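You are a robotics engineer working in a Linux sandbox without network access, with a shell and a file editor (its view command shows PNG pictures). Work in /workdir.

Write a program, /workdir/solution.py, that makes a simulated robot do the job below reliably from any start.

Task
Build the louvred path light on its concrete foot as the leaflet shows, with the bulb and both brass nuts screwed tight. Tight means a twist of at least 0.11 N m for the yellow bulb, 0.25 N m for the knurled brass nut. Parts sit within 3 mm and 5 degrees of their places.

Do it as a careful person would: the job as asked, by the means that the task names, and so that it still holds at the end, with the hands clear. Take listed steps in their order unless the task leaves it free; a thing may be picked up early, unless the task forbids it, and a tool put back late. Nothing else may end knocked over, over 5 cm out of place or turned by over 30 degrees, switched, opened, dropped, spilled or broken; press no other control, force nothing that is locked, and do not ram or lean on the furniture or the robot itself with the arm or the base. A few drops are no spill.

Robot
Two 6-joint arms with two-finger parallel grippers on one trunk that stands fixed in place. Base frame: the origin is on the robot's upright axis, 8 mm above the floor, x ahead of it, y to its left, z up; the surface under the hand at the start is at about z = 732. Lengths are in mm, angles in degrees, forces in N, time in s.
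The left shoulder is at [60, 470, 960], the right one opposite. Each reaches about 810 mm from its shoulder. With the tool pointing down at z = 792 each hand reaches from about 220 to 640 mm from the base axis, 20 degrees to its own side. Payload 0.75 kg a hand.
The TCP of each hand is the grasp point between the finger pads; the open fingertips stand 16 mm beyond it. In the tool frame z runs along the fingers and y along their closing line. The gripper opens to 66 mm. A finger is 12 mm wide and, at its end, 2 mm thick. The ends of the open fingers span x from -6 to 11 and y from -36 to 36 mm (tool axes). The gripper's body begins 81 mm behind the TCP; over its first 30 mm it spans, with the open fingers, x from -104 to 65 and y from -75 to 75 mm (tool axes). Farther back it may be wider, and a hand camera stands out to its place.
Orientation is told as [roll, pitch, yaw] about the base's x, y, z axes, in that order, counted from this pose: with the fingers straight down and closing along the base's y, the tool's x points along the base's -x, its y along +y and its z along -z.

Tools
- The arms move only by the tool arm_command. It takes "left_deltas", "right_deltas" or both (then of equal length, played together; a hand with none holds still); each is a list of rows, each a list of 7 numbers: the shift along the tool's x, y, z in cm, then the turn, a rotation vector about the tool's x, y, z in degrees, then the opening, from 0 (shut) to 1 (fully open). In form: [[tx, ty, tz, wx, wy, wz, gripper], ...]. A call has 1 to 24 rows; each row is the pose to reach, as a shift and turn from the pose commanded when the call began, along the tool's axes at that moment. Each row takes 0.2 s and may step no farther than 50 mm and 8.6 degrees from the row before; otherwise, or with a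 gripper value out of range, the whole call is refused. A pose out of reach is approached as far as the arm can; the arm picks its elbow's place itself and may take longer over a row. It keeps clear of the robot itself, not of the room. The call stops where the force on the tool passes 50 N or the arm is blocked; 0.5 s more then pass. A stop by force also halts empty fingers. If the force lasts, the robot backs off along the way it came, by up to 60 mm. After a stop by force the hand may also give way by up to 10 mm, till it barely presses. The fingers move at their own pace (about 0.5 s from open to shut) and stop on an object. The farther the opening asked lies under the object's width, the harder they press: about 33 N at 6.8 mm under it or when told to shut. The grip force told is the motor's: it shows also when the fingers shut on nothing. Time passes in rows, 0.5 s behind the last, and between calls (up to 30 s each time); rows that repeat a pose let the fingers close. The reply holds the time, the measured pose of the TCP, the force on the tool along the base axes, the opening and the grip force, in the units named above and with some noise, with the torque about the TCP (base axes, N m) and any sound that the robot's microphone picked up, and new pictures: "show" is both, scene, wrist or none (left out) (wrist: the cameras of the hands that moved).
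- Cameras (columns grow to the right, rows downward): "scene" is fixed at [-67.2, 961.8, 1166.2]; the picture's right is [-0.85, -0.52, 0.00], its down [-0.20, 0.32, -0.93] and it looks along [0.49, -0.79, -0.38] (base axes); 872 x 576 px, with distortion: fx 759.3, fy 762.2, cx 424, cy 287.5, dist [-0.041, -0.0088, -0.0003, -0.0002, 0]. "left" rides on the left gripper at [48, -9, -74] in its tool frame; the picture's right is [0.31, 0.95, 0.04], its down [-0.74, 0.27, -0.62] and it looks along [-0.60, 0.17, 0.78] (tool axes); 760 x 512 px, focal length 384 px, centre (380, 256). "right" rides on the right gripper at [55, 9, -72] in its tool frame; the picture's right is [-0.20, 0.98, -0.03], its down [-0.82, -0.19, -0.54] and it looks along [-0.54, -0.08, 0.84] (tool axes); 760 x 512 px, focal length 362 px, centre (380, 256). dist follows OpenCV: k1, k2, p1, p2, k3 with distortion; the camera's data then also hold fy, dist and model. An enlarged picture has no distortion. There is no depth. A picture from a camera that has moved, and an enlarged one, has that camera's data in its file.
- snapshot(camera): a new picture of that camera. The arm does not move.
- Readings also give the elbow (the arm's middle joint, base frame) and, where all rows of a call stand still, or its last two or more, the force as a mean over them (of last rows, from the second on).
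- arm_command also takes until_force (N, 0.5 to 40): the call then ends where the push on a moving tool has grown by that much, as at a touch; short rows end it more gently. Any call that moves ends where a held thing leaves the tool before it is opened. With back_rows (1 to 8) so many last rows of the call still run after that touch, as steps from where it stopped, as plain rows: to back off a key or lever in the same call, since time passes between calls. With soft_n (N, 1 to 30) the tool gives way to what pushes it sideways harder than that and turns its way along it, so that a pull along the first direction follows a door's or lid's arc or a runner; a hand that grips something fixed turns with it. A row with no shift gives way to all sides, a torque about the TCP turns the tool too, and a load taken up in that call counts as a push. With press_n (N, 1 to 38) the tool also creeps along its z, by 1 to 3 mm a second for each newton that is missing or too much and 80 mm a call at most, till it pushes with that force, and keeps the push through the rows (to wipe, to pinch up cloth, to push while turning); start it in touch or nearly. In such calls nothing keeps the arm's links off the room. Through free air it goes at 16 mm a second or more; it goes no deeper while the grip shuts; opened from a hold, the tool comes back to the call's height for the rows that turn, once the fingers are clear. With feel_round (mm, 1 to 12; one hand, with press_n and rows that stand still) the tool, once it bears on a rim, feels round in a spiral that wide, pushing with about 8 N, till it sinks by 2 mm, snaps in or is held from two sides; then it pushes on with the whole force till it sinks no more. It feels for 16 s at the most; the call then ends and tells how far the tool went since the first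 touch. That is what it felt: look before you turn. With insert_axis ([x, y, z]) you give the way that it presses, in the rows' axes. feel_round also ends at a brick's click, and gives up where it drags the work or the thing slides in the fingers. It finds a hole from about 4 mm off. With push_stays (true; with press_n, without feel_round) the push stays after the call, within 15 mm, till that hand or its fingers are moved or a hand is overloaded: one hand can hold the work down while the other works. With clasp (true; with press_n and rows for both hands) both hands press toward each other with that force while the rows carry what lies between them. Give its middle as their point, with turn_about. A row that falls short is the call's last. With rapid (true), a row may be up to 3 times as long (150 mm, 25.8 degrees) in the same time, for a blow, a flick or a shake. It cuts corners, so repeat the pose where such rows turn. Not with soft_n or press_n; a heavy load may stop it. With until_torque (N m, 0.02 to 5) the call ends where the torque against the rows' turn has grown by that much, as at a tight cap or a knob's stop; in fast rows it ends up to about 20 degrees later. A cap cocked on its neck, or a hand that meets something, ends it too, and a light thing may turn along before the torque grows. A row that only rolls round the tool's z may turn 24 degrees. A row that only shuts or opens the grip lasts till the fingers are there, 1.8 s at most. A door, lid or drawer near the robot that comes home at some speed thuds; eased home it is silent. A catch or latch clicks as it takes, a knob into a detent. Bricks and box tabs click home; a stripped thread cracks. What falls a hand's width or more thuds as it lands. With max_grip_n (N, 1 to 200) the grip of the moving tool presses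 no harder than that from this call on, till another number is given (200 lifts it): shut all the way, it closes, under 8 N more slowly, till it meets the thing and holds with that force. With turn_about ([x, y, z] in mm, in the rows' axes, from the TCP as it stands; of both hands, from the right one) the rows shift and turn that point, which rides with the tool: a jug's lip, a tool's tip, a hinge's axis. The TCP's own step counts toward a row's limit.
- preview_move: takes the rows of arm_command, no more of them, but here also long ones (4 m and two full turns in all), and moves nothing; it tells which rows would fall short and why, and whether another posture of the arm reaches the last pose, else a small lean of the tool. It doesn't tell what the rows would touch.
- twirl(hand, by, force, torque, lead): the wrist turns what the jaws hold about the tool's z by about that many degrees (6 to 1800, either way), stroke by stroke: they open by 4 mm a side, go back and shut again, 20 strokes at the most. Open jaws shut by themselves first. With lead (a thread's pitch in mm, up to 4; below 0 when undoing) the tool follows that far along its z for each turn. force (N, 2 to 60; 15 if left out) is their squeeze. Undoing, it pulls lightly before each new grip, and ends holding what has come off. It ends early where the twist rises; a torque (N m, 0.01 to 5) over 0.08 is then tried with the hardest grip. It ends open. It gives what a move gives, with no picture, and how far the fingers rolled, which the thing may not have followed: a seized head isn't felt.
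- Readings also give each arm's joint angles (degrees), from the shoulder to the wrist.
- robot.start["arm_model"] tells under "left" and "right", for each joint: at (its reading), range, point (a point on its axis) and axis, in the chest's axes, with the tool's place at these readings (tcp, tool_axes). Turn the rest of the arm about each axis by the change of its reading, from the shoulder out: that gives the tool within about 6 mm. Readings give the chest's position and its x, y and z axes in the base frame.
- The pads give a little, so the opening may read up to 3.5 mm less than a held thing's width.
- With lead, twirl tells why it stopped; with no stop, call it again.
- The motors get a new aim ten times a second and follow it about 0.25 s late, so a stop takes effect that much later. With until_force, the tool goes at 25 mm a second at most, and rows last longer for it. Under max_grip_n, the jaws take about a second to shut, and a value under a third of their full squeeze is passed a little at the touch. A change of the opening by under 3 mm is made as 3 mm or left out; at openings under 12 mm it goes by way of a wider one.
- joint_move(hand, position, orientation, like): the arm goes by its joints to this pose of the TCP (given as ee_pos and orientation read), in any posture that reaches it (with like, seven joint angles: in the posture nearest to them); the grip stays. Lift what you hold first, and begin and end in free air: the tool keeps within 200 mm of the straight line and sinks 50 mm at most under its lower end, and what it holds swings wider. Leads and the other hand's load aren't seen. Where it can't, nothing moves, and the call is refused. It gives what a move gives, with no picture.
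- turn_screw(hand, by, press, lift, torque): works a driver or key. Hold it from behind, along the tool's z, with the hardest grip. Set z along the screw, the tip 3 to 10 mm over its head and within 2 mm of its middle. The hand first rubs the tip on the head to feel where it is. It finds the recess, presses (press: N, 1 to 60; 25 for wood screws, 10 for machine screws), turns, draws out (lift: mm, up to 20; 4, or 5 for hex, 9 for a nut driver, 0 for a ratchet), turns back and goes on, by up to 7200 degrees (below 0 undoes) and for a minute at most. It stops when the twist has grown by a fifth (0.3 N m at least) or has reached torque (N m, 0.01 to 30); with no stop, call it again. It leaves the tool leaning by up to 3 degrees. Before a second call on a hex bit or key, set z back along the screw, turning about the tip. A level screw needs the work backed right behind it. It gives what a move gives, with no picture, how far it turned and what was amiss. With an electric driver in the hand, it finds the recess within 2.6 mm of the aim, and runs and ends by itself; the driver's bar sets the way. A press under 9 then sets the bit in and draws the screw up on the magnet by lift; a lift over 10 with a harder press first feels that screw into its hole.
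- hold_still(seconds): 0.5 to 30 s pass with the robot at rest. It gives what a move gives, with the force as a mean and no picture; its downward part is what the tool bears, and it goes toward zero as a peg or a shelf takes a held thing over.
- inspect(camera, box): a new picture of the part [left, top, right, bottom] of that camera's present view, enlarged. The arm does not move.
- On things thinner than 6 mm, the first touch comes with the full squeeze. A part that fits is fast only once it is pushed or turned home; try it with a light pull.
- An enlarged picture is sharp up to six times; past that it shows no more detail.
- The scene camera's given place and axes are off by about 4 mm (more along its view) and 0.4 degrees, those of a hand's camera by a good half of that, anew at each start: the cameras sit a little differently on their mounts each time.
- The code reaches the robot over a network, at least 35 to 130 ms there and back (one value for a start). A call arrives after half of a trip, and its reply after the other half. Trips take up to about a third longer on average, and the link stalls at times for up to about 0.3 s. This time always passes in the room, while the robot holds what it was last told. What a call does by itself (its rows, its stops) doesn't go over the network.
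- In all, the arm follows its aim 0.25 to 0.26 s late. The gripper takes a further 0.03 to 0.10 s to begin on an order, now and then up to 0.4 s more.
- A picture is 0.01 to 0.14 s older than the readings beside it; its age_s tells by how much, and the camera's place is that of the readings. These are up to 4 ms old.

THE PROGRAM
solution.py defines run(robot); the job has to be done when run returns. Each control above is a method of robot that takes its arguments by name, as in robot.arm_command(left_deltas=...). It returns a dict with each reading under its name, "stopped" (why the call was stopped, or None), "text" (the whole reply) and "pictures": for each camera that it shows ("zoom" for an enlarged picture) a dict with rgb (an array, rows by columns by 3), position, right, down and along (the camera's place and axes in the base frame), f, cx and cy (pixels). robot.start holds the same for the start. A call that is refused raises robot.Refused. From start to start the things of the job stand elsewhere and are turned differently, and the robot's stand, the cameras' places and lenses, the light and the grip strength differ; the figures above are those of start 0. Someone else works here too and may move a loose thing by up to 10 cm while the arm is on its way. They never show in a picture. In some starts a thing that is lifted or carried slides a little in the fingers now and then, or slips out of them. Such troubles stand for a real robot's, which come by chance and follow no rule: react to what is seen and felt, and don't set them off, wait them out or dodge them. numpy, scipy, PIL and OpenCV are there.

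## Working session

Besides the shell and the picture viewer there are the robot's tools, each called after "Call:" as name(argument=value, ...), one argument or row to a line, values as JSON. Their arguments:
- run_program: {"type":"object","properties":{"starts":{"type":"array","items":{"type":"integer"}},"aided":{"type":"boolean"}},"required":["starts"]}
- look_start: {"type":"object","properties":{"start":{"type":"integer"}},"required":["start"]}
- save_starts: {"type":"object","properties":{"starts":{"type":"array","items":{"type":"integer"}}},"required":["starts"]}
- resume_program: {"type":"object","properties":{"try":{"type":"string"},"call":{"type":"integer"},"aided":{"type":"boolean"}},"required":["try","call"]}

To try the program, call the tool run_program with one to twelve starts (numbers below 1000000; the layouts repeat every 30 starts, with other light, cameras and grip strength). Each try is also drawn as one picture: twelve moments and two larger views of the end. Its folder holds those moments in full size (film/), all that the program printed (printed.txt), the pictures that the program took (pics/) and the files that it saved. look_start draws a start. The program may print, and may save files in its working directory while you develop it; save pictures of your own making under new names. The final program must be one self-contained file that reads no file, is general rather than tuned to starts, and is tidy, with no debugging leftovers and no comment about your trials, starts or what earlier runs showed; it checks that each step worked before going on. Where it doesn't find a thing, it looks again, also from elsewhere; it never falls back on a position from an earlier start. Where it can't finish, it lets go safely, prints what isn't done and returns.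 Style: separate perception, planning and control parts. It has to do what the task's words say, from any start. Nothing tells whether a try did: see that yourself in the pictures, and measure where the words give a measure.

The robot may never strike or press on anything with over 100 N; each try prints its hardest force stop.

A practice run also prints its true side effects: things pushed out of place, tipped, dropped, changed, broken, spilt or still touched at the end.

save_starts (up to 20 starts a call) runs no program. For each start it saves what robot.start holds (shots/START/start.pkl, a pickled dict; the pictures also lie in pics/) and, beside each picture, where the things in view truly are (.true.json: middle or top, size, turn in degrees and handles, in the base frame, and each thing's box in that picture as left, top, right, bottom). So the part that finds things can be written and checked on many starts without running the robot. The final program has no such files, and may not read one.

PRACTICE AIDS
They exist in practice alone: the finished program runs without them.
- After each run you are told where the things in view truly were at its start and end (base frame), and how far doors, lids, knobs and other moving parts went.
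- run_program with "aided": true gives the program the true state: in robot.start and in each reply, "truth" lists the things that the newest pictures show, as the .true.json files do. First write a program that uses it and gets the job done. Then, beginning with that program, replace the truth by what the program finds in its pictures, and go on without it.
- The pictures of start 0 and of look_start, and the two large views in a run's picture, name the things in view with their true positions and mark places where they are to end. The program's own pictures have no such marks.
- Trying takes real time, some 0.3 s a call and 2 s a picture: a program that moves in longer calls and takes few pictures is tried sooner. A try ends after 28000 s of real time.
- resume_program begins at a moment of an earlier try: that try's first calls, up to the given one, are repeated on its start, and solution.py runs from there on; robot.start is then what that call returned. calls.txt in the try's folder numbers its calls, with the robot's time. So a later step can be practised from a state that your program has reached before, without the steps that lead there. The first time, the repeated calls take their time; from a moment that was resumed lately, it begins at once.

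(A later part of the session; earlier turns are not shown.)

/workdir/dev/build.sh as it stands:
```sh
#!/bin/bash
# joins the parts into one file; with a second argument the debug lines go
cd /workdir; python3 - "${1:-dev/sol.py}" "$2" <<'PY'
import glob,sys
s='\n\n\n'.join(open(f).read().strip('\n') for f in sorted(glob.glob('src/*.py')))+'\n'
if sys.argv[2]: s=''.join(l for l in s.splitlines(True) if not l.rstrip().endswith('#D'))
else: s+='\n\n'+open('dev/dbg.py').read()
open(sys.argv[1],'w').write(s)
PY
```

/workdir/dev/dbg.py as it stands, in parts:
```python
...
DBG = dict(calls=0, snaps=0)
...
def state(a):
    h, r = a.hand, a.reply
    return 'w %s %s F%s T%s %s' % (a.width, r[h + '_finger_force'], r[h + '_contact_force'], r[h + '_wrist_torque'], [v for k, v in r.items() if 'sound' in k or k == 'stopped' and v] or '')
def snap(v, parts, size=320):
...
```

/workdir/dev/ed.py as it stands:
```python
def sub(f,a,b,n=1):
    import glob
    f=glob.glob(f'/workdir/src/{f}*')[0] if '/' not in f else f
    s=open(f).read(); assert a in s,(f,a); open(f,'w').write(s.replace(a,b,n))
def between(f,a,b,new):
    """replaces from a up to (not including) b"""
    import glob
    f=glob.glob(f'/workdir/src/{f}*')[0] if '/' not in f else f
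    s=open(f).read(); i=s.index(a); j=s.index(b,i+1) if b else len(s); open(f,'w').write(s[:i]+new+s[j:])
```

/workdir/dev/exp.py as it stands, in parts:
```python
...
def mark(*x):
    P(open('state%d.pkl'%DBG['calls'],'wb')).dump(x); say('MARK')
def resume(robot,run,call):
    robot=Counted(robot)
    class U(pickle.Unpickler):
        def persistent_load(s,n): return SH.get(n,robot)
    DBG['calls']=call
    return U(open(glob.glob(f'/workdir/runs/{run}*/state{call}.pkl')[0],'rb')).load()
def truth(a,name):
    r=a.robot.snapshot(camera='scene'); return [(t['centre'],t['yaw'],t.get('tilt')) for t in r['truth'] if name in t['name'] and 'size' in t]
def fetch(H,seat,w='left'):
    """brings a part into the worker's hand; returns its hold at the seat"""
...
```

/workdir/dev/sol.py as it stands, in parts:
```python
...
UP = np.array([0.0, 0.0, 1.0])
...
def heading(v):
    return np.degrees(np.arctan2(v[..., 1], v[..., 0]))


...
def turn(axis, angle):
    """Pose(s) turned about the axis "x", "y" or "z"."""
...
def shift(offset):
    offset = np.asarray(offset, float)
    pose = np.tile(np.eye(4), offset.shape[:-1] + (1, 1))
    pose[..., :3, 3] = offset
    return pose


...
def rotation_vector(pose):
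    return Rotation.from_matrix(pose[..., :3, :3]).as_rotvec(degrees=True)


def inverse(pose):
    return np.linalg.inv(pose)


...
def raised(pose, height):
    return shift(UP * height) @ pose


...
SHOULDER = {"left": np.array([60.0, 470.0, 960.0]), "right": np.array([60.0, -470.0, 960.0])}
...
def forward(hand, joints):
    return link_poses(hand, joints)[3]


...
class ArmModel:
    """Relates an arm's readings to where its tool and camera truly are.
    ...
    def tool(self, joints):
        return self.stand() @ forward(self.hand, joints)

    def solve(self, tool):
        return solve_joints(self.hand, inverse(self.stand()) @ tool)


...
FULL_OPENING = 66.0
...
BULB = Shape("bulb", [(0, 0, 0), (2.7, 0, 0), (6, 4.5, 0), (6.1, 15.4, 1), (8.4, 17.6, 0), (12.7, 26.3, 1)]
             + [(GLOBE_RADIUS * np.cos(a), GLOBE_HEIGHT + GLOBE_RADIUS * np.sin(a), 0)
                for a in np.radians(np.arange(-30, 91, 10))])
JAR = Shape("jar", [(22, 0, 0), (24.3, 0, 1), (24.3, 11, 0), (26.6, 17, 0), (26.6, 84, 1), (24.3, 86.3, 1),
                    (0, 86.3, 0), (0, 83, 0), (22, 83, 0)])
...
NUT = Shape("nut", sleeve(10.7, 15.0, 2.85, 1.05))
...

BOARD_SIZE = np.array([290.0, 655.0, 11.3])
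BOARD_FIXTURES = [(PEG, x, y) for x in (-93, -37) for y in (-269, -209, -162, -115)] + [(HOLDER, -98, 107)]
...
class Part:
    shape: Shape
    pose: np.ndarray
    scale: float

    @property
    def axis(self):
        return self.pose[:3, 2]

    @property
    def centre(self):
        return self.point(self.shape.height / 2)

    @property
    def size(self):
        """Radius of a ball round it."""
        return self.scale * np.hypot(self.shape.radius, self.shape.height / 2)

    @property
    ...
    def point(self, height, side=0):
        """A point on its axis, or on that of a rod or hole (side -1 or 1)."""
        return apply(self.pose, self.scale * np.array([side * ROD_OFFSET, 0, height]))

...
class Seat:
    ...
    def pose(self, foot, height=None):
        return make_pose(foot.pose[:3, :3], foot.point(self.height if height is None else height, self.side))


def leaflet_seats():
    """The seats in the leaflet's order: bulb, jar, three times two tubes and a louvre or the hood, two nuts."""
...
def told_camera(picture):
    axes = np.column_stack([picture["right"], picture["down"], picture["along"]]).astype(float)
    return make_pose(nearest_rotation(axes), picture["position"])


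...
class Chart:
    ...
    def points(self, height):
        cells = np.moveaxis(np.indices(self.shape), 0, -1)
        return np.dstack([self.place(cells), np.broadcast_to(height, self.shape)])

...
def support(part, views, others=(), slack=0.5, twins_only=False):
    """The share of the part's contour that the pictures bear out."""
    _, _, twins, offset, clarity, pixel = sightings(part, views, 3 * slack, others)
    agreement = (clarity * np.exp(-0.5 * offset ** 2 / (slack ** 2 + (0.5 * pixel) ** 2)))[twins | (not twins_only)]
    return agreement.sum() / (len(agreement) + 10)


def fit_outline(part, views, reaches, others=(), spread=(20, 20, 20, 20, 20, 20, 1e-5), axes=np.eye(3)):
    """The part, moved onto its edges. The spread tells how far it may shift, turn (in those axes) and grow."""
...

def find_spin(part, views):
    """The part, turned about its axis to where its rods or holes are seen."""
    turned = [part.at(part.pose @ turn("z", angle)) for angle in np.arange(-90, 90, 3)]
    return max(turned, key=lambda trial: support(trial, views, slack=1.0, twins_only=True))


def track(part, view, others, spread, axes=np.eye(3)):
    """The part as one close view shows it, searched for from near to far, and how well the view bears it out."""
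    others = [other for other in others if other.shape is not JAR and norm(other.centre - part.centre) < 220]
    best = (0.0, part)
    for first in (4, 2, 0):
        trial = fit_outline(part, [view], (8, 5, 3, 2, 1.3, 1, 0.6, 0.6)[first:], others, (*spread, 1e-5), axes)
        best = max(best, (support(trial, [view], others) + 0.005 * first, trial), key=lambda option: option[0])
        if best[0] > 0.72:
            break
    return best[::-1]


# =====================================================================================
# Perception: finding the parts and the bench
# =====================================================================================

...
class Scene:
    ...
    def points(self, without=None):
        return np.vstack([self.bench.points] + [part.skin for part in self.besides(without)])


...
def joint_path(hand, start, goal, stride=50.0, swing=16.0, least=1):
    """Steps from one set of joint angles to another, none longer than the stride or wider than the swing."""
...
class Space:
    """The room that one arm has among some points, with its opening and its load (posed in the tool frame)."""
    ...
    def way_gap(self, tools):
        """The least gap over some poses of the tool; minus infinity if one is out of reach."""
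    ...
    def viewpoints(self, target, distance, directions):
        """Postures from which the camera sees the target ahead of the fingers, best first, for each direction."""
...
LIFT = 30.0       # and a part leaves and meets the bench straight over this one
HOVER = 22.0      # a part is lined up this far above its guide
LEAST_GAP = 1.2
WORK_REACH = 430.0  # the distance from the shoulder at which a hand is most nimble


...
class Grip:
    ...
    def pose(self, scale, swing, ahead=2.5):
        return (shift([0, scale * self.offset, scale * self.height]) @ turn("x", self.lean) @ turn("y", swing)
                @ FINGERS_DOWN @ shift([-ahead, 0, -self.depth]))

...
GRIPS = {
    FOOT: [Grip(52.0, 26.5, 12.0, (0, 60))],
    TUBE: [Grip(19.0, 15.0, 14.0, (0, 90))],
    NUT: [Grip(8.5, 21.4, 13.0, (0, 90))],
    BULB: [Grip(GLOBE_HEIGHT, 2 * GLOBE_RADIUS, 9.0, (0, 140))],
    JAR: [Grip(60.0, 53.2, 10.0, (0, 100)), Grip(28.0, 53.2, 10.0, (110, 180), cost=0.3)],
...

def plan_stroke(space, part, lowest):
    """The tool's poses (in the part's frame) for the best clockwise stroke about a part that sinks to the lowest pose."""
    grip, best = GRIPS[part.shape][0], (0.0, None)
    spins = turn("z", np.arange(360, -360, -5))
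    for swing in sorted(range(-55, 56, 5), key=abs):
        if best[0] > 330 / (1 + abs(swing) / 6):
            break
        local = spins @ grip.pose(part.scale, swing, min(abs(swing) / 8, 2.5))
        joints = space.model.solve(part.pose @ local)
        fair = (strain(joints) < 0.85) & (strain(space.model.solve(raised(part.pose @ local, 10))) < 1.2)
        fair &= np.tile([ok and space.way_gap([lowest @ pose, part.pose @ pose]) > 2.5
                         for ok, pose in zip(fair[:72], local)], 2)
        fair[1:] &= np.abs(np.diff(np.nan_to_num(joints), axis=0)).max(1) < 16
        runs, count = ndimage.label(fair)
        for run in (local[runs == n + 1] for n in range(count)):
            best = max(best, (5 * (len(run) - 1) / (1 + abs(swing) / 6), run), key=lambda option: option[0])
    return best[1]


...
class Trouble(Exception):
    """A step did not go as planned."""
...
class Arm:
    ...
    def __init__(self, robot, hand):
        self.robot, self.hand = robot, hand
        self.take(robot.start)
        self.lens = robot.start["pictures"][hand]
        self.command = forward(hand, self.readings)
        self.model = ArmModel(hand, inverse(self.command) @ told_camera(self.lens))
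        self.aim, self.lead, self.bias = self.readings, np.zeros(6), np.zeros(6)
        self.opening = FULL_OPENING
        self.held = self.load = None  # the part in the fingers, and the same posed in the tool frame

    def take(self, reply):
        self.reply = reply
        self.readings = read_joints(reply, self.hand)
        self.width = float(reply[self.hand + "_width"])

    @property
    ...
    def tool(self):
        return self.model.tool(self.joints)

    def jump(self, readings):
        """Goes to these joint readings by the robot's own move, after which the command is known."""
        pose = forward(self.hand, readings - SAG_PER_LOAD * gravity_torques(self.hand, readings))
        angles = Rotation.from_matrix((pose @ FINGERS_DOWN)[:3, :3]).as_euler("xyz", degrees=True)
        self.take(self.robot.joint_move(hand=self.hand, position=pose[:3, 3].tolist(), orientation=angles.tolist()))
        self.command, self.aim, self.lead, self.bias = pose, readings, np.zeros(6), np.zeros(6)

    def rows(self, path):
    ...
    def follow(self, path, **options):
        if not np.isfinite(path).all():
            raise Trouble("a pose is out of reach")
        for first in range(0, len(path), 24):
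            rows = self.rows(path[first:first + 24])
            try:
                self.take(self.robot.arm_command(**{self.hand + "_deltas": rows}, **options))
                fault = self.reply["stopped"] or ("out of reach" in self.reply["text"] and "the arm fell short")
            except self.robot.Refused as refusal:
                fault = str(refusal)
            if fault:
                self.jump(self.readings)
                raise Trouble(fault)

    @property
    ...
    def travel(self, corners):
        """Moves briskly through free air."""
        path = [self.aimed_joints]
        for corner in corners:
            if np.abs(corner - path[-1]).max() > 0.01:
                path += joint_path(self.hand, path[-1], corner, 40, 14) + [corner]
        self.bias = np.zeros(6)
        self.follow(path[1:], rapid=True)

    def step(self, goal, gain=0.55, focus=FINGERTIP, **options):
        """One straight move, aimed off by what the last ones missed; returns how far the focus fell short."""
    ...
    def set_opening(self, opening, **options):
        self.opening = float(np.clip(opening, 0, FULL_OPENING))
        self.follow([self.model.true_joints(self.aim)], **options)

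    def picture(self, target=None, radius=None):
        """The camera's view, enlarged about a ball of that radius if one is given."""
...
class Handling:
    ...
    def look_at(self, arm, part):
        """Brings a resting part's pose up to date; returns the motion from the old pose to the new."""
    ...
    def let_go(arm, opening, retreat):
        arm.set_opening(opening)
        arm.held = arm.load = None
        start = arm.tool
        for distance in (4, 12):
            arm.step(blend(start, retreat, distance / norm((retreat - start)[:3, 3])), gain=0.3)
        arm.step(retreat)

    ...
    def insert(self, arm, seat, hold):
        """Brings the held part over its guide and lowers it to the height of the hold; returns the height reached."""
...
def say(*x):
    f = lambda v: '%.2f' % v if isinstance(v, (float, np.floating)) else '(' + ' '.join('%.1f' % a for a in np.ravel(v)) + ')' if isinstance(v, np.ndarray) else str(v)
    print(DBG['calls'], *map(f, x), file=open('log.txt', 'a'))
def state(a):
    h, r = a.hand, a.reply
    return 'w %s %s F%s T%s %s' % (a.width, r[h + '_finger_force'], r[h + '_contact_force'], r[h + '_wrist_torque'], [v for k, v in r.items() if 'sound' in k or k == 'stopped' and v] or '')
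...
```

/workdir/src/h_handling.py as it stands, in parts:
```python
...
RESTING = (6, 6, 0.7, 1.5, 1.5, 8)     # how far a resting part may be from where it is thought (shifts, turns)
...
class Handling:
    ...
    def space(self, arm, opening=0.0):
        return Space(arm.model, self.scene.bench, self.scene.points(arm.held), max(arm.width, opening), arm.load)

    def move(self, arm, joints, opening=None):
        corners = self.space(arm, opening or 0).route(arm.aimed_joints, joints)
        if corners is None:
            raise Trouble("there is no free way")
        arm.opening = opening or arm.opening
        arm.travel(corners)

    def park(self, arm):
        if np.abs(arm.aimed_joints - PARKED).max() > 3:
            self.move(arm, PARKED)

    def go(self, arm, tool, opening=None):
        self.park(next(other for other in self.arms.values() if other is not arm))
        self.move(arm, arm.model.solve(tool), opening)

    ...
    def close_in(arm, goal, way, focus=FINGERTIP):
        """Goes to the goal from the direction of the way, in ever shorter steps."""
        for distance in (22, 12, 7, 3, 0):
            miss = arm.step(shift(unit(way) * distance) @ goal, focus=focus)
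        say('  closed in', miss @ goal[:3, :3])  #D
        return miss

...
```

```bash
cd /workdir && dev/lg
```

```text
23 17 (34.0 27.1 88.8 -0.6 63.5 12.4 34.0 27.1 88.8 -0.6 63.5 -67.6) (37.0 32.4 80.5 -7.0 74.4 -37.6)
25 [([438.0, 216.0, 844.0], -9.0, 0)]
30 0 [0.05, 0.05, 0.05] -0.40 (0.1 1.8 -0.7) w 33.3 32.8 F[3.6, -1.7, -2.9] T[-0.19, -0.21, 0.05] 
33 h 50.20 0.42 [([438.0, 219.0, 843.0], -84.0, 0)]
38 1 [0.09, 0.04, 0.04] -0.30 (0.3 2.3 -2.7) w 33.3 33.1 F[-2.1, 2.2, 0.5] T[0.03, -0.48, 0.04] 
41 h 49.32 0.42 [([438.0, 219.0, 843.0], -158.0, 0)]
46 2 [0.04, 0.05, 0.05] -0.31 (0.2 2.6 -2.8) w 33.3 33.9 F[-1.1, 1.3, -0.2] T[0.01, -0.44, 0.05] 
49 h 48.66 0.44 [([438.0, 219.0, 842.0], 126.0, 0)]
54 3 [0.03, 0.02, 0.08] -0.40 (0.3 2.8 -2.3) w 33.3 32.8 F[-2.8, 1.2, 1.3] T[0.01, -0.52, 0.08] 
57 h 48.20 0.44 [([438.0, 219.0, 841.0], 51.0, 0)]
62 4 [0.04, -0.02, 0.06] -0.46 (0.5 2.4 -2.3) w 33.3 33.4 F[1.2, -1.0, 4.9] T[0.03, -0.41, 0.06] 
65 h 47.16 0.40 [([438.0, 219.0, 841.0], -24.0, 0)]
70 5 [0.03, 0.05, 0.05] -0.30 (0.2 3.0 -3.1) w 33.3 33.1 F[-0.6, -0.2, -0.7] T[-0.06, -0.33, 0.05] 
73 h 46.67 0.41 [([438.0, 220.0, 840.0], -100.0, 0)]
78 6 [0.01, 0.06, 0.07] -0.36 (0.2 2.9 -2.9) w 33.3 33.4 F[-4.3, 3.6, -0.3] T[-0.04, -0.56, 0.07] 
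81 h 45.98 0.41 [([438.0, 220.0, 840.0], -175.0, 0)]
86 7 [0.06, -0.02, 0.05] -0.21 (0.2 3.2 -3.8) w 33.0 32.6 F[-5.6, 3.9, 0.4] T[-0.2, -0.59, 0.05] 
89 h 45.81 0.44 [([438.0, 220.0, 839.0], 111.0, 0)]
94 8 [0.01, 0.06, 0.03] -0.27 (0.3 3.5 -4.5) w 33.0 33.4 F[-4.4, 4.3, -0.1] T[0.09, -0.43, 0.03] 
97 h 45.12 0.41 [([438.0, 220.0, 839.0], 36.0, 0)]
102 9 [0.02, -0.03, 0.01] -0.09 (0.3 3.0 -3.5) w 33.3 33.1 F[-2.3, 2.3, 0.4] T[0.26, -0.36, 0.01] 
105 h 44.48 0.41 [([438.0, 220.0, 838.0], -39.0, 0)]
110 10 [-0.01, 0.06, 0.04] -0.39 (0.4 2.0 -2.9) w 33.3 33.1 F[-6.4, 3.4, 2.9] T[-0.15, -0.82, 0.04] 
113 h 44.06 0.41 [([438.0, 220.0, 838.0], -114.0, 0)]
118 11 [0.02, -0.01, 0.02] -0.18 (0.7 2.6 -2.6) w 33.3 33.0 F[-1.5, 1.1, 1.6] T[-0.08, -0.72, 0.02] 
121 h 44.10 0.43 [([438.0, 219.0, 837.0], 171.0, 0)]
126 12 [0.07, 0.0, 0.03] -0.27 (0.5 2.3 -3.0) w 33.3 33.8 F[-5.7, 4.0, 1.2] T[-0.19, -0.72, 0.03] 
129 h 43.00 0.41 [([438.0, 219.0, 836.0], 96.0, 0)]
134 13 [0.05, 0.06, 0.09] -0.29 (0.6 2.1 -2.2) w 33.3 33.0 F[-8.6, 5.8, 0.5] T[-0.14, -0.72, 0.09] 
137 h 42.73 0.44 [([438.0, 219.0, 836.0], 21.0, 0)]
140 14 [0.72] -0.01 (1.3 3.2 -2.0) w 33.3 33.0 F[-4.0, 2.3, 4.0] T[0.04, -0.32, 0.72] 
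143 h 42.86 0.21 [([439.0, 220.0, 836.0], -1.0, 0)]
143 clock: 154.5
left_ee_pos: [440.2, 224.0, 850.3]
left_orientation: [0.2, 2.1, -48.3]
left_contact_force: [-2.2, 2.4, 3.4]
left_mean force: [-3.07, 2.23, 2.63]
left_wrist_torque: [0.04, 0.07, 0.05]
left_width: 41.5
left_finger_force: 0.2
left_joint angles: [33.2, 28.8, 0.0, 90.0, -0.8, 63.2, -14.8]
left_elbow: [223.9, 362.0, 1193.9]
right_ee_pos: [406.9, -462.9, 1066.9]
right_orientation: [1.2, -11.3, 2.9]
right_contact_force: [7.8, 0.4, 3.5]
right_mean force: [8.48, 0.47, 3.39]
right_wrist_torque: [-0.06, 0.22, -0.01]
right_width: 66.0
right_finger_force: 0.0
right_joint angles: [0.1, -9.7, 0.0, 100.3, 1.8, 78.2, -3.2]
right_elbow: [68.0, -470.0, 1266.0]
left joints allow a turn about the tool's z of: [160.0, -190.0]
chest position: [-0.1, -0.0, 959.9]
chest axes: [[1.0, 0.0, 0.0], [0.0, 1.0, 0.0], [0.0, 0.0, 1.0]]
143 MARK
```

```bash
cd /workdir && cat > solution.py <<'E'
import sys; sys.path.insert(0,'/workdir/dev')
from exp import *
def run(robot):
    H,hold,k=resume(robot,'023',143); S=H.scene; a=H.arms['left']; seats=leaflet_seats(); seat=seats[0]; p=a.held; f=S.foot; op=a.opening; R=a.robot
    def roll(d,g=0,n=1,**o):
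        a.take(R.arm_command(left_deltas=[[0,0,0,0,0,d*(i+1)/n,g] for i in range(n)],**o)); return a.reply['left_wrist_torque'][2]
    roll(0); say('undo',[roll(-3) for i in range(7)],truth(a,'bulb'))
    o=[]
    for i in range(30):
        o.append((roll(1.5),round(float(a.readings[5]),1)))
        if o[-1][0]>.45: break
    say(o,truth(a,'bulb'))
    roll(-40,n=3); roll(48,n=24,until_torque=.15); say(state(a),a.readings[5],truth(a,'bulb'))
    roll(-40,n=3); roll(72,n=12,until_torque=.1); say(state(a),a.readings[5],truth(a,'bulb'))
    roll(-40,n=3); t=a.reply['clock']; a.take(R.twirl(hand='left',by=60,force=30,torque=.2,lead=2.8)); say(state(a),a.readings[5],truth(a,'bulb'),a.reply['clock']-t,[l for l in a.reply['text'].split('\n') if not l.startswith(('left_','right_','chest'))])
    a.jump(a.readings); a.held=a.load=None; a.opening=op
    f.pose=shift([1,4,0])@f.pose@turn('z',-7); p.pose=seat.pose(f); S.mounted[p]=seat
    a.step(raised(a.tool,50)); H.look_at(a,f); p.pose=seat.pose(f); mark(H)
    for seat in seats[1:5]:
        hold=fetch(H,seat); p=a.held; say('reached',H.insert(a,seat,hold),seat.height); p.pose=seat.pose(f); S.mounted[p]=seat
        H.let_go(a,hold.opening,hold.before); say(state(a)); H.look_at(a,p); mark(H)
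E
```

```text
(no output)
```

Call:
resume_program(
  try="023_start6",
  call=143,
  aided=true,
)

```text
start 6: the program crashed; ended at 264 s after 102 calls; force stops 0; side effects: none; picture: runs/024_start6/film.png
truly, at the start (base frame, mm): concrete lamp foot middle [438.0, 216.0, 832.0], turned -61.0 degrees; tinted lamp jar middle [526.0, 283.0, 805.0], turned -4.0 degrees; white spacer tube middle [323.0, -63.0, 775.0], turned -73.0 degrees; white spacer tube middle [298.0, 121.0, 775.0], turned 92.0 degrees; green louvre ring middle [291.0, 450.0, 769.0], turned -126.0 degrees; white spacer tube middle [546.0, 192.0, 775.0], turned 136.0 degrees; white spacer tube middle [272.0, -6.0, 756.0], turned -84.0 degrees; green louvre ring middle [518.0, 498.0, 767.0], turned -90.0 degrees; white spacer tube middle [262.0, 227.0, 775.0], turned 12.0 degrees; white spacer tube middle [378.0, -34.0, 775.0], turned -157.0 degrees; black lamp hood middle [518.0, 63.0, 784.0], turned 103.0 degrees; yellow bulb middle [280.0, 272.0, 789.0], turned 23.0 degrees; knurled brass nut middle [320.0, -164.0, 757.0], turned 39.0 degrees; knurled brass nut middle [426.0, -100.0, 768.0], turned 22.0 degrees; path light board middle [406.0, 210.0, 761.0], turned -79.0 degrees
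truly, at the end (base frame, mm): concrete lamp foot middle [432.0, 230.0, 832.0], turned -31.0 degrees; tinted lamp jar middle [432.0, 229.0, 844.0], turned 1.0 degrees; white spacer tube middle [323.0, -63.0, 775.0], turned -73.0 degrees; white spacer tube middle [298.0, 121.0, 775.0], turned 92.0 degrees; green louvre ring middle [291.0, 450.0, 769.0], turned -126.0 degrees; white spacer tube middle [546.0, 192.0, 775.0], turned 136.0 degrees; white spacer tube middle [272.0, -6.0, 756.0], turned -84.0 degrees; green louvre ring middle [518.0, 498.0, 767.0], turned -90.0 degrees; white spacer tube middle [409.0, 276.0, 807.0], turned 24.0 degrees; white spacer tube middle [378.0, -35.0, 775.0], turned -157.0 degrees; black lamp hood middle [518.0, 63.0, 784.0], turned 103.0 degrees; yellow bulb middle [432.0, 230.0, 836.0], turned 36.0 degrees; knurled brass nut middle [320.0, -164.0, 757.0], turned 39.0 degrees; knurled brass nut middle [426.0, -100.0, 768.0], turned 22.0 degrees; path light board middle [406.0, 210.0, 761.0], turned -79.0 degrees; path light leaflet middle [791.0, 370.0, 881.0], turned -89.0 degrees
Traceback (most recent call last):
  File "solution.py", line 21, in run
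    H.let_go(a,hold.opening,hold.before); say(state(a)); H.look_at(a,p); mark(H)
                                                         ~~~~~~~~~^^^^^
  File "/workdir/dev/sol.py", line 1568, in look_at
    raise Lost(f"the {part.shape.name} is not where it was")
sol.Lost: the tube is not where it was
```

```bash
cd /workdir && dev/lg; dev/sn
```

```text
152 undo [-0.14, -0.14, -0.12, -0.11, -0.1, -0.07, -0.09] [([439.0, 220.0, 836.0], 20.0, 0)]
169 [(0.08, 5.0), (0.1, 3.9), (0.15, 2.6), (0.07, 0.7), (0.14, -0.4), (0.09, -2.5), (0.14, -3.5), (0.11, -5.2), (0.12, -6.7), (0.18, -7.7), (0.15, -9.5), (0.14, -10.8), (0.12, -12.9), (0.2, -14.0), (0.29, -14.9), (0.52, -15.6)] [([439.0, 220.0, 836.0], -2.0, 0)]
172 w 33.7 33.2 F[2.2, -0.8, 6.1] T[-0.22, 0.06, -0.09] ['stopped in row 18 (left hand): the torque grew by the amount asked; the commanded pose is now the measured one'] -8.68 [([438.0, 217.0, 836.0], 5.0, 0)]
175 w 33.7 33.2 F[-1.7, 0.8, -2.7] T[0.08, -0.31, -0.13] ['stopped in row 6 (left hand): the torque grew by the amount asked; the commanded pose is now the measured one'] 3.35 [([438.0, 216.0, 836.0], 17.0, 0)]
178 w 51.3 0.0 F[3.2, -1.9, 0.7] T[0.1, 0.22, 0.01] ['the twist at the wrist rose to the torque asked for'] 13.25 [([437.0, 217.0, 836.0], 25.0, 0)] 12.70 ['clock: 199.6', 'fingers rolled: 30.0', 'strokes: 2', 'stopped: the twist at the wrist rose to the torque asked for']
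181 look foot (-1.7 -4.2 0.0) 0.29 0.62 #1
181 MARK
181 jar (529.7 277.0 803.1) 0.31 True
183 look jar (1.2 0.9 0.8) 0.80 0.65 #2
188 closed in (-2.4 0.2 -1.9)
189 grasped w 54.4 32.8 F[-5.7, 2.6, 2.6] T[0.02, -0.16, 0.0] 
192 load jar (-1.6 0.1 -0.3) (-0.2 -1.9 0.1) 0.64 #3
194 load jar (0.0 0.2 0.0) (-0.2 0.0 0.1) 0.64 #4
195 at 108.00 (-0.5 -1.8 2.3) 2.30
196 at 93.00 (1.1 -0.6 0.0) 2.50
197 at 78.00 (0.1 0.6 1.3) 2.50
198 at 63.00 (0.2 0.6 -0.5) 2.50
199 at 60.00 (-0.1 -0.5 -1.2) 3.20
200 at 55.00 (0.2 -0.6 0.7) 2.70
201 at 51.00 (-0.2 -0.4 0.2) 3.00
202 load jar (-0.2 -0.2 0.2) (0.2 0.2 -0.1) 0.62 #5
203 at 48.00 (0.3 1.0 0.7) 3.80
204 at 45.00 (0.2 1.2 0.9) 2.70
205 at 42.00 (-0.6 0.4 0.4) 4.70
206 at 39.00 (-1.7 -0.0 -0.7) 1.80
207 at 37.50 (-1.5 -0.3 -0.4) 3.10
207 reached 37.87 37.50
211 w 66.0 0.1 F[0.5, -0.1, -5.6] T[-0.17, -0.16, -0.02] 
212 look jar (-1.6 0.7 -0.3) 1.27 0.67 #6
212 MARK
212 tube (265.6 224.5 775.0) 0.63 True
214 look tube (0.0 -1.1 -0.0) 0.59 0.69 #7
219 closed in (-0.3 -0.1 -0.5)
220 grasped w 13.9 32.9 F[-0.4, 2.3, 4.7] T[-0.03, -0.09, 0.04] 
223 load tube (-0.3 0.1 -1.0) (-0.4 0.1 0.3) 0.73 #8
225 load tube (0.1 -0.0 -0.0) (0.0 0.1 -0.0) 0.79 #9
226 at 150.00 (1.0 -0.7 0.2) 3.10
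227 at 145.00 (-0.3 -0.1 -0.5) 3.30
228 at 141.00 (-0.4 -0.5 -0.0) 4.10
229 load tube (-0.0 -0.0 -0.0) (0.0 -0.1 -0.0) 0.78 #10
230 at 138.00 (-0.3 0.2 -0.0) 3.40
231 at 135.00 (0.2 0.2 -0.1) 3.30
232 at 132.00 (0.3 0.4 0.8) 4.10
233 at 129.00 (1.0 -0.9 0.5) 5.10
234 at 119.00 (-0.1 -0.5 -0.2) 4.10
235 at 107.00 (-1.1 0.1 0.3) 3.70
236 at 95.00 (-2.0 0.5 -2.3) 5.70
237 at 83.00 (-6.3 -1.3 -5.9) 10.80
238 at 71.00 (-1.3 2.6 -1.8) 7.00
239 at 59.00 (-0.7 2.8 -2.1) 5.70
240 at 47.00 (-2.0 2.9 -6.5) 14.90
240 reached 53.29 37.50
244 w 27.2 0.0 F[1.0, -1.2, -5.7] T[-0.13, -0.14, 0.0] 
245 look tube (-0.3 0.0 -0.0) 0.11 0.21 #11
```

View /workdir/dev/m.png

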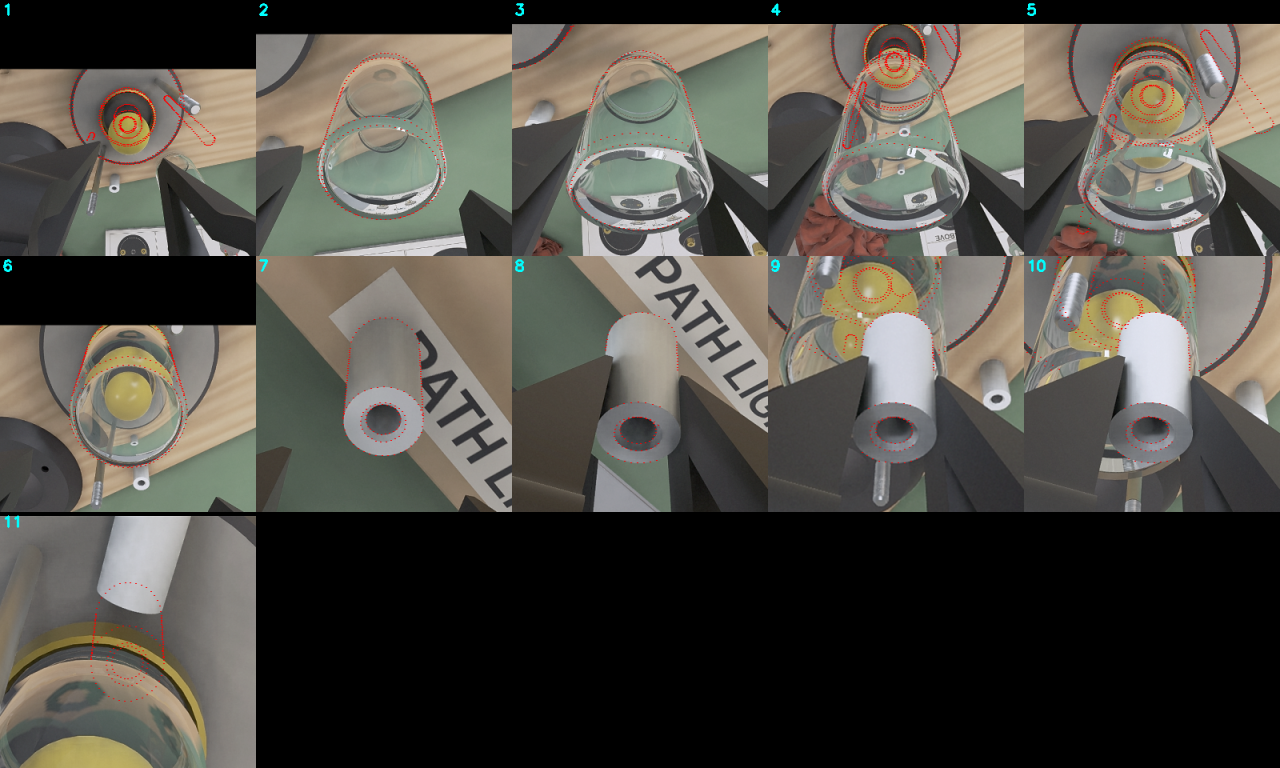

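```bash
cd /workdir && python3 - <<'E'
import sys; sys.path.insert(0,'/workdir/dev')
from ed import *
sub('g_control','''                self.jump(self.readings)
                raise Trouble(fault)
''','''                self.settle(forward(self.hand, self.readings), self.readings, sure=False)
                raise Trouble(fault)
''')
between('g_control','        self.command = forward(hand, self.readings)','        self.opening = FULL','''        self.settle(forward(hand, self.readings), self.readings, sure=False)
        self.model = ArmModel(hand, inverse(self.command) @ told_camera(self.lens))
''')
sub('g_control','''        self.command, self.aim, self.lead, self.bias = pose, readings, np.zeros(6), np.zeros(6)
''','''        self.settle(pose, readings, sure=True)
''')
sub('g_control','''    @property
    def joints(''','''    def settle(self, command, aim, sure):
        """Starts afresh from a commanded pose; after a stop that is known only roughly."""
        self.command, self.aim, self.sure = command, aim, sure
        self.lead, self.bias = np.zeros(6), np.zeros(6)

    @property
    def joints(''')
sub('g_control','''        path = [self.aimed_joints]
''','''        if not self.sure:
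            self.jump(self.readings)
        path = [self.aimed_joints]
''')
sub('g_control','''    def jump(self''','''    @property
    def twisting(self):
        """The torque (N m) with which the wrist turns clockwise, its own friction included."""
        return -float(np.dot(self.reply[self.hand + "_wrist_torque"], self.command[:3, 2]))

    def jump(self''')
sub('/workdir/dev/dbg.py',"[v for k, v in r.items() if 'sound' in k or k == 'stopped' and v] or ''","[l[:90] for l in r['text'].split('\\n') if not l.startswith(('left','right','chest','clock'))] or ''")
sub('g_control','''        self.reply = reply
''','''        self.reply = reply
        [say('  !!', l[:150]) for l in reply['text'].split('\\n') if DBG['calls'] and not l.startswith(('left', 'right', 'chest', 'clock', 'pic', 'truth'))]  #D
''')
sub('c_outline','''        if best[0] > 0.72:
            break
    return best[::-1]''','''        if best[0] > 0.72:
            break
    backing, seen = best
    if part.shape.has_twins and (twins := support(seen, [view], others, twins_only=True)) < 0.3:
        spun = fit_outline(find_spin(seen, [view], others), [view], (2, 1, 0.6), others, (*spread, 1e-5), axes)
        if support(spun, [view], others, twins_only=True) > twins + 0.2:
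            seen = spun
    return seen, backing''')
sub('c_outline','def find_spin(part, views):','def find_spin(part, views, others=()):')
sub('c_outline','support(trial, views, slack=1.0','support(trial, views, others, slack=1.0')
between('f_grasps','def plan_stroke(',None,'''def plan_stroke(space, part, lowest):
    """The tool's poses (in the part's frame) for a long clockwise stroke about a part that sinks to the lowest pose."""
    local = turn("z", np.arange(360, -360, -STROKE_STEP)) @ GRIPS[part.shape][0].pose(part.scale, 0, 0)
    joints, half = space.model.solve(part.pose @ local), len(local) // 2
    fair = np.tile([abs(posture[5]) < 145 and space.way_gap([lowest @ pose, part.pose @ pose]) > 2.5
                    for posture, pose in zip(joints[:half], local)], 2)
    runs, count = ndimage.label(fair)
    strokes = [np.flatnonzero(runs == n + 1) for n in range(count)]
    return local[max(strokes, key=lambda run: len(run) - np.abs(joints[run, 5]).max() / 90, default=[])]
''')
sub('f_grasps','LEAST_GAP = 1.2\n','LEAST_GAP = 1.2\nSTROKE_STEP = 5.0\n')
sub('a_shapes','''BOARD_SIZE =''','''THREADS = {BULB: (2.7, 0.11), NUT: (0.9, 0.25)}  # pitch, and the twist (N m) that counts as tight

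BOARD_SIZE =''')
E
cat >> src/h_handling.py <<'E'

    def views_of(self, arm, target, radius, count=2):
        """Close views of a place from different sides."""
        self.park(next(other for other in self.arms.values() if other is not arm))
        bearing = heading(SHOULDER[arm.hand] - target) + np.array([-60, 60, 0, -120, 120, 180])
        directions = (turn("z", bearing) @ turn("y", 42))[:, :3, 2]
        views = []
        for joints in self.space(arm).viewpoints(target, 130 + radius, directions):
            if joints is not None and len(views) < count:
                self.move(arm, joints, FULL_OPENING)
                views.append(arm.picture(target, radius))
        return views

    def locate_foot(self, arm):
        """Brings the pose of the foot, and of all that is mounted on it, up to date."""
        scene, foot = self.scene, self.scene.foot
        views = self.views_of(arm, foot.point(80), 90)
        others = [part for part in scene.mounted if part.shape is not JAR]
        seen = fit_outline(foot, views, (8, 5, 3, 2), others, (*RESTING, 1e-5))
        seen = fit_outline(find_spin(seen, views, others), views, (2, 1, 0.6, 0.6), others, (*RESTING, 1e-5))
        say('  foot', seen.centre - foot.centre, rotation_vector(seen.pose @ inverse(foot.pose)), support(seen, views, others), support(seen, views, others, twins_only=True), [snap(v, [seen, *others]) for v in views])  #D
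        for part in scene.mounted:
            part.pose = seen.pose @ inverse(foot.pose) @ part.pose
        foot.pose = seen.pose

    def screw(self, arm, part, seat):
        """Runs a part down its thread with a light grip, stroke by stroke, and then tightens it."""
        pitch, tight = THREADS[part.shape]
        opening = GRIPS[part.shape][0].opening(part.scale, 3)
        stroke = plan_stroke(Space(arm.model, self.scene.bench, self.scene.points(part), opening), part,
                             seat.pose(self.scene.foot))
        first = part.pose @ stroke[0]
        self.go(arm, raised(first, LIFT), opening)
        self.close_in(arm, first, UP)
        arm.aim, arm.lead = arm.readings, np.zeros(6)
        rolls = turn("z", STROKE_STEP * np.arange(len(stroke)))
        start = arm.tool
        for n in range(int(2500 / STROKE_STEP / len(stroke))):
            arm.set_opening(0, max_grip_n=13)
            sinking = shift(UP * pitch * part.scale / 360 * STROKE_STEP * np.arange(len(stroke))[:, None])
            try:
                arm.follow(list(arm.model.solve(start @ rolls @ sinking)[::-2][::-1]), until_torque=0.12)
            except Trouble:
                break
            say('   stroke', n, arm.twisting, (arm.tool - first)[:3, 3], state(arm), [(t['centre'], t['yaw'], t.get('tilt')) for t in arm.robot.snapshot(camera=arm.hand)['truth'] if part.shape.name in t['name'] and 'size' in t])  #D
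            if arm.twisting > 0.17:
                break
            arm.set_opening(opening, max_grip_n=200)
            start = start @ sinking[-1]
            arm.follow(joint_path(arm.hand, arm.aimed_joints, arm.model.solve(start), swing=22), rapid=True)
        arm.set_opening(0, max_grip_n=200)
        for _ in range(20):
            arm.follow([arm.model.solve(arm.model.tool(arm.aimed_joints) @ turn("z", 1.5))])
            say('   tighten', arm.twisting, arm.readings[5])  #D
            if arm.twisting > tight + 0.2:
                break
        self.let_go(arm, opening, raised(arm.tool, LIFT))
E
dev/build.sh; cat > solution.py <<'E'
import sys; sys.path.insert(0,'/workdir/dev')
from exp import *
def run(robot):
    H,=resume(robot,'024',212); S=H.scene; a=H.arms['left']; seats=leaflet_seats(); f=S.foot
    for b in H.arms.values(): b.sure=True
    H.locate_foot(a); H.locate_foot(a)
    for seat in seats[2:11]:
        hold=fetch(H,seat); p=a.held; say('reached',H.insert(a,seat,hold),seat.height); p.pose=seat.pose(f); S.mounted[p]=seat
        H.let_go(a,hold.opening,hold.before); H.look_at(a,p); mark(H)
E
```

```text
(no output)
```

Call:
resume_program(
  try="024_start6",
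  call=212,
  aided=true,
)

```text
start 6: the program crashed; ended at 388 s after 132 calls; force stops 0; side effects: none; picture: runs/025_start6/film.png
truly, at the start (base frame, mm): concrete lamp foot middle [438.0, 216.0, 832.0], turned -61.0 degrees; tinted lamp jar middle [526.0, 283.0, 805.0], turned -4.0 degrees; white spacer tube middle [323.0, -63.0, 775.0], turned -73.0 degrees; white spacer tube middle [298.0, 121.0, 775.0], turned 92.0 degrees; green louvre ring middle [291.0, 450.0, 769.0], turned -126.0 degrees; white spacer tube middle [546.0, 192.0, 775.0], turned 136.0 degrees; white spacer tube middle [272.0, -6.0, 756.0], turned -84.0 degrees; green louvre ring middle [518.0, 498.0, 767.0], turned -90.0 degrees; white spacer tube middle [262.0, 227.0, 775.0], turned 12.0 degrees; white spacer tube middle [378.0, -34.0, 775.0], turned -157.0 degrees; black lamp hood middle [518.0, 63.0, 784.0], turned 103.0 degrees; yellow bulb middle [280.0, 272.0, 789.0], turned 23.0 degrees; knurled brass nut middle [320.0, -164.0, 757.0], turned 39.0 degrees; knurled brass nut middle [426.0, -100.0, 768.0], turned 22.0 degrees; path light board middle [406.0, 210.0, 761.0], turned -79.0 degrees
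truly, at the end (base frame, mm): concrete lamp foot middle [437.0, 217.0, 832.0], turned -41.0 degrees; tinted lamp jar middle [437.0, 217.0, 844.0], turned -10.0 degrees; white spacer tube middle [323.0, -63.0, 775.0], turned -73.0 degrees; green louvre ring middle [437.0, 216.0, 823.0], turned -41.0 degrees; white spacer tube middle [547.0, 192.0, 775.0], turned 136.0 degrees; white spacer tube middle [403.0, 247.0, 846.0], turned -154.0 degrees; green louvre ring middle [518.0, 498.0, 767.0], turned -90.0 degrees; white spacer tube middle [403.0, 247.0, 814.0], turned 106.0 degrees; white spacer tube middle [378.0, -35.0, 775.0], turned -157.0 degrees; black lamp hood middle [518.0, 63.0, 784.0], turned 103.0 degrees; yellow bulb middle [437.0, 217.0, 836.0], turned 25.0 degrees; knurled brass nut middle [320.0, -164.0, 757.0], turned 39.0 degrees; knurled brass nut middle [426.0, -100.0, 768.0], turned 22.0 degrees; path light board middle [406.0, 210.0, 761.0], turned -79.0 degrees; path light leaflet middle [791.0, 370.0, 881.0], turned -89.0 degrees
Traceback (most recent call last):
  File "solution.py", line 9, in run
    H.let_go(a,hold.opening,hold.before); H.look_at(a,p); mark(H)
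                                          ~~~~~~~~~^^^^^
  File "/workdir/dev/sol.py", line 1580, in look_at
    raise Lost(f"the {part.shape.name} is not where it was")
sol.Lost: the tube is not where it was
```

```bash
cd /workdir && dev/lg | grep -v ' at '; dev/sn
```

```text
216 foot (0.0 0.6 0.0) (0.0 -0.3 25.1) 0.66 0.75 ['#1', '#2']
220 foot (-0.3 -0.4 0.0) (0.1 -0.0 0.2) 0.66 0.75 ['#3', '#4']
220 tube (265.6 224.5 775.0) 0.65 True
222 look tube (0.2 -1.1 -0.0) 0.55 0.70 #5
227 closed in (-0.2 0.3 -0.4)
228 grasped w 13.9 33.1 F[-0.6, 2.4, 4.6] T[0.01, 0.01, 0.02] 
231 load tube (-0.5 0.2 -0.9) (-0.5 0.1 0.4) 0.70 #6
233 load tube (-0.0 -0.0 0.1) (0.0 0.1 -0.0) 0.73 #7
237 load tube (0.0 0.0 -0.0) (-0.0 -0.0 0.0) 0.77 #8
249 reached 37.00 37.50
254 look tube (-0.5 0.7 -0.1) 0.27 0.82 #9
254 MARK
254 tube (300.1 117.9 775.0) 0.59 True
256 look tube (-0.1 -0.6 0.0) 0.04 0.81 #10
261 closed in (0.5 0.1 0.7)
262 grasped w 14.6 32.8 F[3.2, -2.0, 7.6] T[0.15, 0.23, 0.03] 
265 load tube (0.6 0.2 -0.4) (-1.2 0.0 -0.9) 0.81 #11
267 load tube (-0.1 0.0 0.1) (-0.1 0.1 -0.1) 0.84 #12
271 load tube (-0.0 0.0 0.0) (0.0 -0.0 0.0) 0.82 #13
283 reached 38.05 37.50
288 look tube (-0.6 0.3 -0.1) 0.20 0.82 #14
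288 MARK
288 ring (297.2 446.8 768.8) 2.27 True
290 look ring (0.4 -0.4 0.5) 0.43 0.82 #15
295 closed in (-0.3 0.5 0.0)
296 grasped w 47.9 0.1 F[-3.5, 0.6, 1.2] T[0.01, -0.21, 0.05] 
299 load ring (-0.5 0.2 0.1) (-0.3 -0.2 -0.2) 0.66 #16
301 load ring (0.0 0.0 0.0) (-0.1 0.0 -0.0) 0.72 #17
305 load ring (0.0 0.0 0.1) (0.0 -0.0 0.1) 0.71 #18
308 reached 117.21 51.70
313 look ring (-0.3 -0.6 -0.1) 0.37 0.64 #19
313 MARK
313 tube (272.8 -8.7 756.1) 3.61 True
315 look tube (-0.5 0.0 -0.3) 0.18 0.76 #20
320 closed in (0.3 -0.7 -2.4)
321 grasped w 13.6 32.9 F[4.2, -1.2, 4.8] T[-0.02, 0.08, 0.04] 
324 load tube (0.2 0.1 -2.1) (-0.0 0.3 0.1) 0.79 #21
326 load tube (0.1 0.0 -0.0) (-0.0 -0.3 0.0) 0.78 #22
330 load tube (0.0 0.0 -0.1) (0.0 -0.1 -0.0) 0.79 #23
339 reached 68.84 68.50
344 look tube (0.0 0.0 0.0) 0.00 0.02 #24
```

```bash
cd /workdir && dev/lg | grep ' at ' | cut -d' ' -f3- | tr '\n' ';'; dev/sn 1 2 7 8 9 12 13 15 17 18 19 20 22 23 24
```

```text
150.00 (-0.0 -1.6 0.3) 4.10;145.00 (1.0 0.7 0.9) 4.50;141.00 (0.2 -0.9 0.7) 3.30;138.00 (-0.4 0.0 -0.4) 3.90;135.00 (0.4 -0.3 -0.4) 3.70;132.00 (-0.1 -0.1 -0.7) 3.10;129.00 (-0.8 0.4 -0.1) 3.90;119.00 (-0.5 0.3 -0.1) 3.30;107.00 (-0.3 0.2 -0.1) 4.30;95.00 (0.1 -0.5 -0.4) 4.30;83.00 (0.2 0.2 0.4) 3.20;71.00 (0.2 0.1 -0.8) 3.60;59.00 (-0.0 -0.5 0.1) 4.80;47.00 (-0.5 -0.6 -0.2) 4.00;37.50 (-0.2 -0.4 0.5) 3.10;150.00 (-1.3 -1.0 -1.8) 2.60;145.00 (0.5 -0.9 1.6) 2.50;141.00 (1.4 -0.9 2.9) 3.40;138.00 (-0.6 0.9 -1.5) -1.60;135.00 (0.1 0.6 -1.3) 2.60;132.00 (0.6 -0.0 0.1) 3.00;129.00 (-0.2 -0.4 0.1) 1.70;119.00 (-0.5 0.3 -0.8) 3.70;107.00 (-0.5 0.5 -0.5) 3.60;95.00 (-0.6 -0.5 -0.6) 3.30;83.00 (0.7 -0.4 0.0) 4.10;71.00 (0.8 -0.3 -0.4) 2.50;59.00 (-0.0 0.5 0.6) 3.30;47.00 (0.7 -0.1 0.5) 3.50;37.50 (0.9 -0.1 -0.6) 3.50;136.00 (1.5 -1.1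 1.0) 3.00;131.00 (0.7 -0.1 0.6) 3.40;127.00 (1.0 -0.0 -0.2) 2.80;124.00 (-0.5 0.1 1.0) 2.70;121.00 (-0.0 0.1 2.7) 0.30;118.00 (0.1 0.2 0.8) 2.70;150.00 (1.2 -1.0 1.0) 4.60;145.00 (1.1 -1.0 0.2) 3.90;141.00 (0.7 0.6 0.7) 4.00;138.00 (0.4 0.5 -0.1) 2.60;135.00 (-0.5 0.1 -1.4) 4.40;132.00 (-0.5 0.1 -0.0) 3.10;129.00 (-0.7 0.3 0.1) 3.00;119.00 (0.0 0.2 -2.0) 3.90;107.00 (-0.4 -0.2 -0.3) 3.70;95.00 (-0.3 -0.3 0.6) 3.80;83.00 (-0.8 -0.1 1.1) 2.70;68.50 (-0.6 -0.0 -0.4) 3.40;
```

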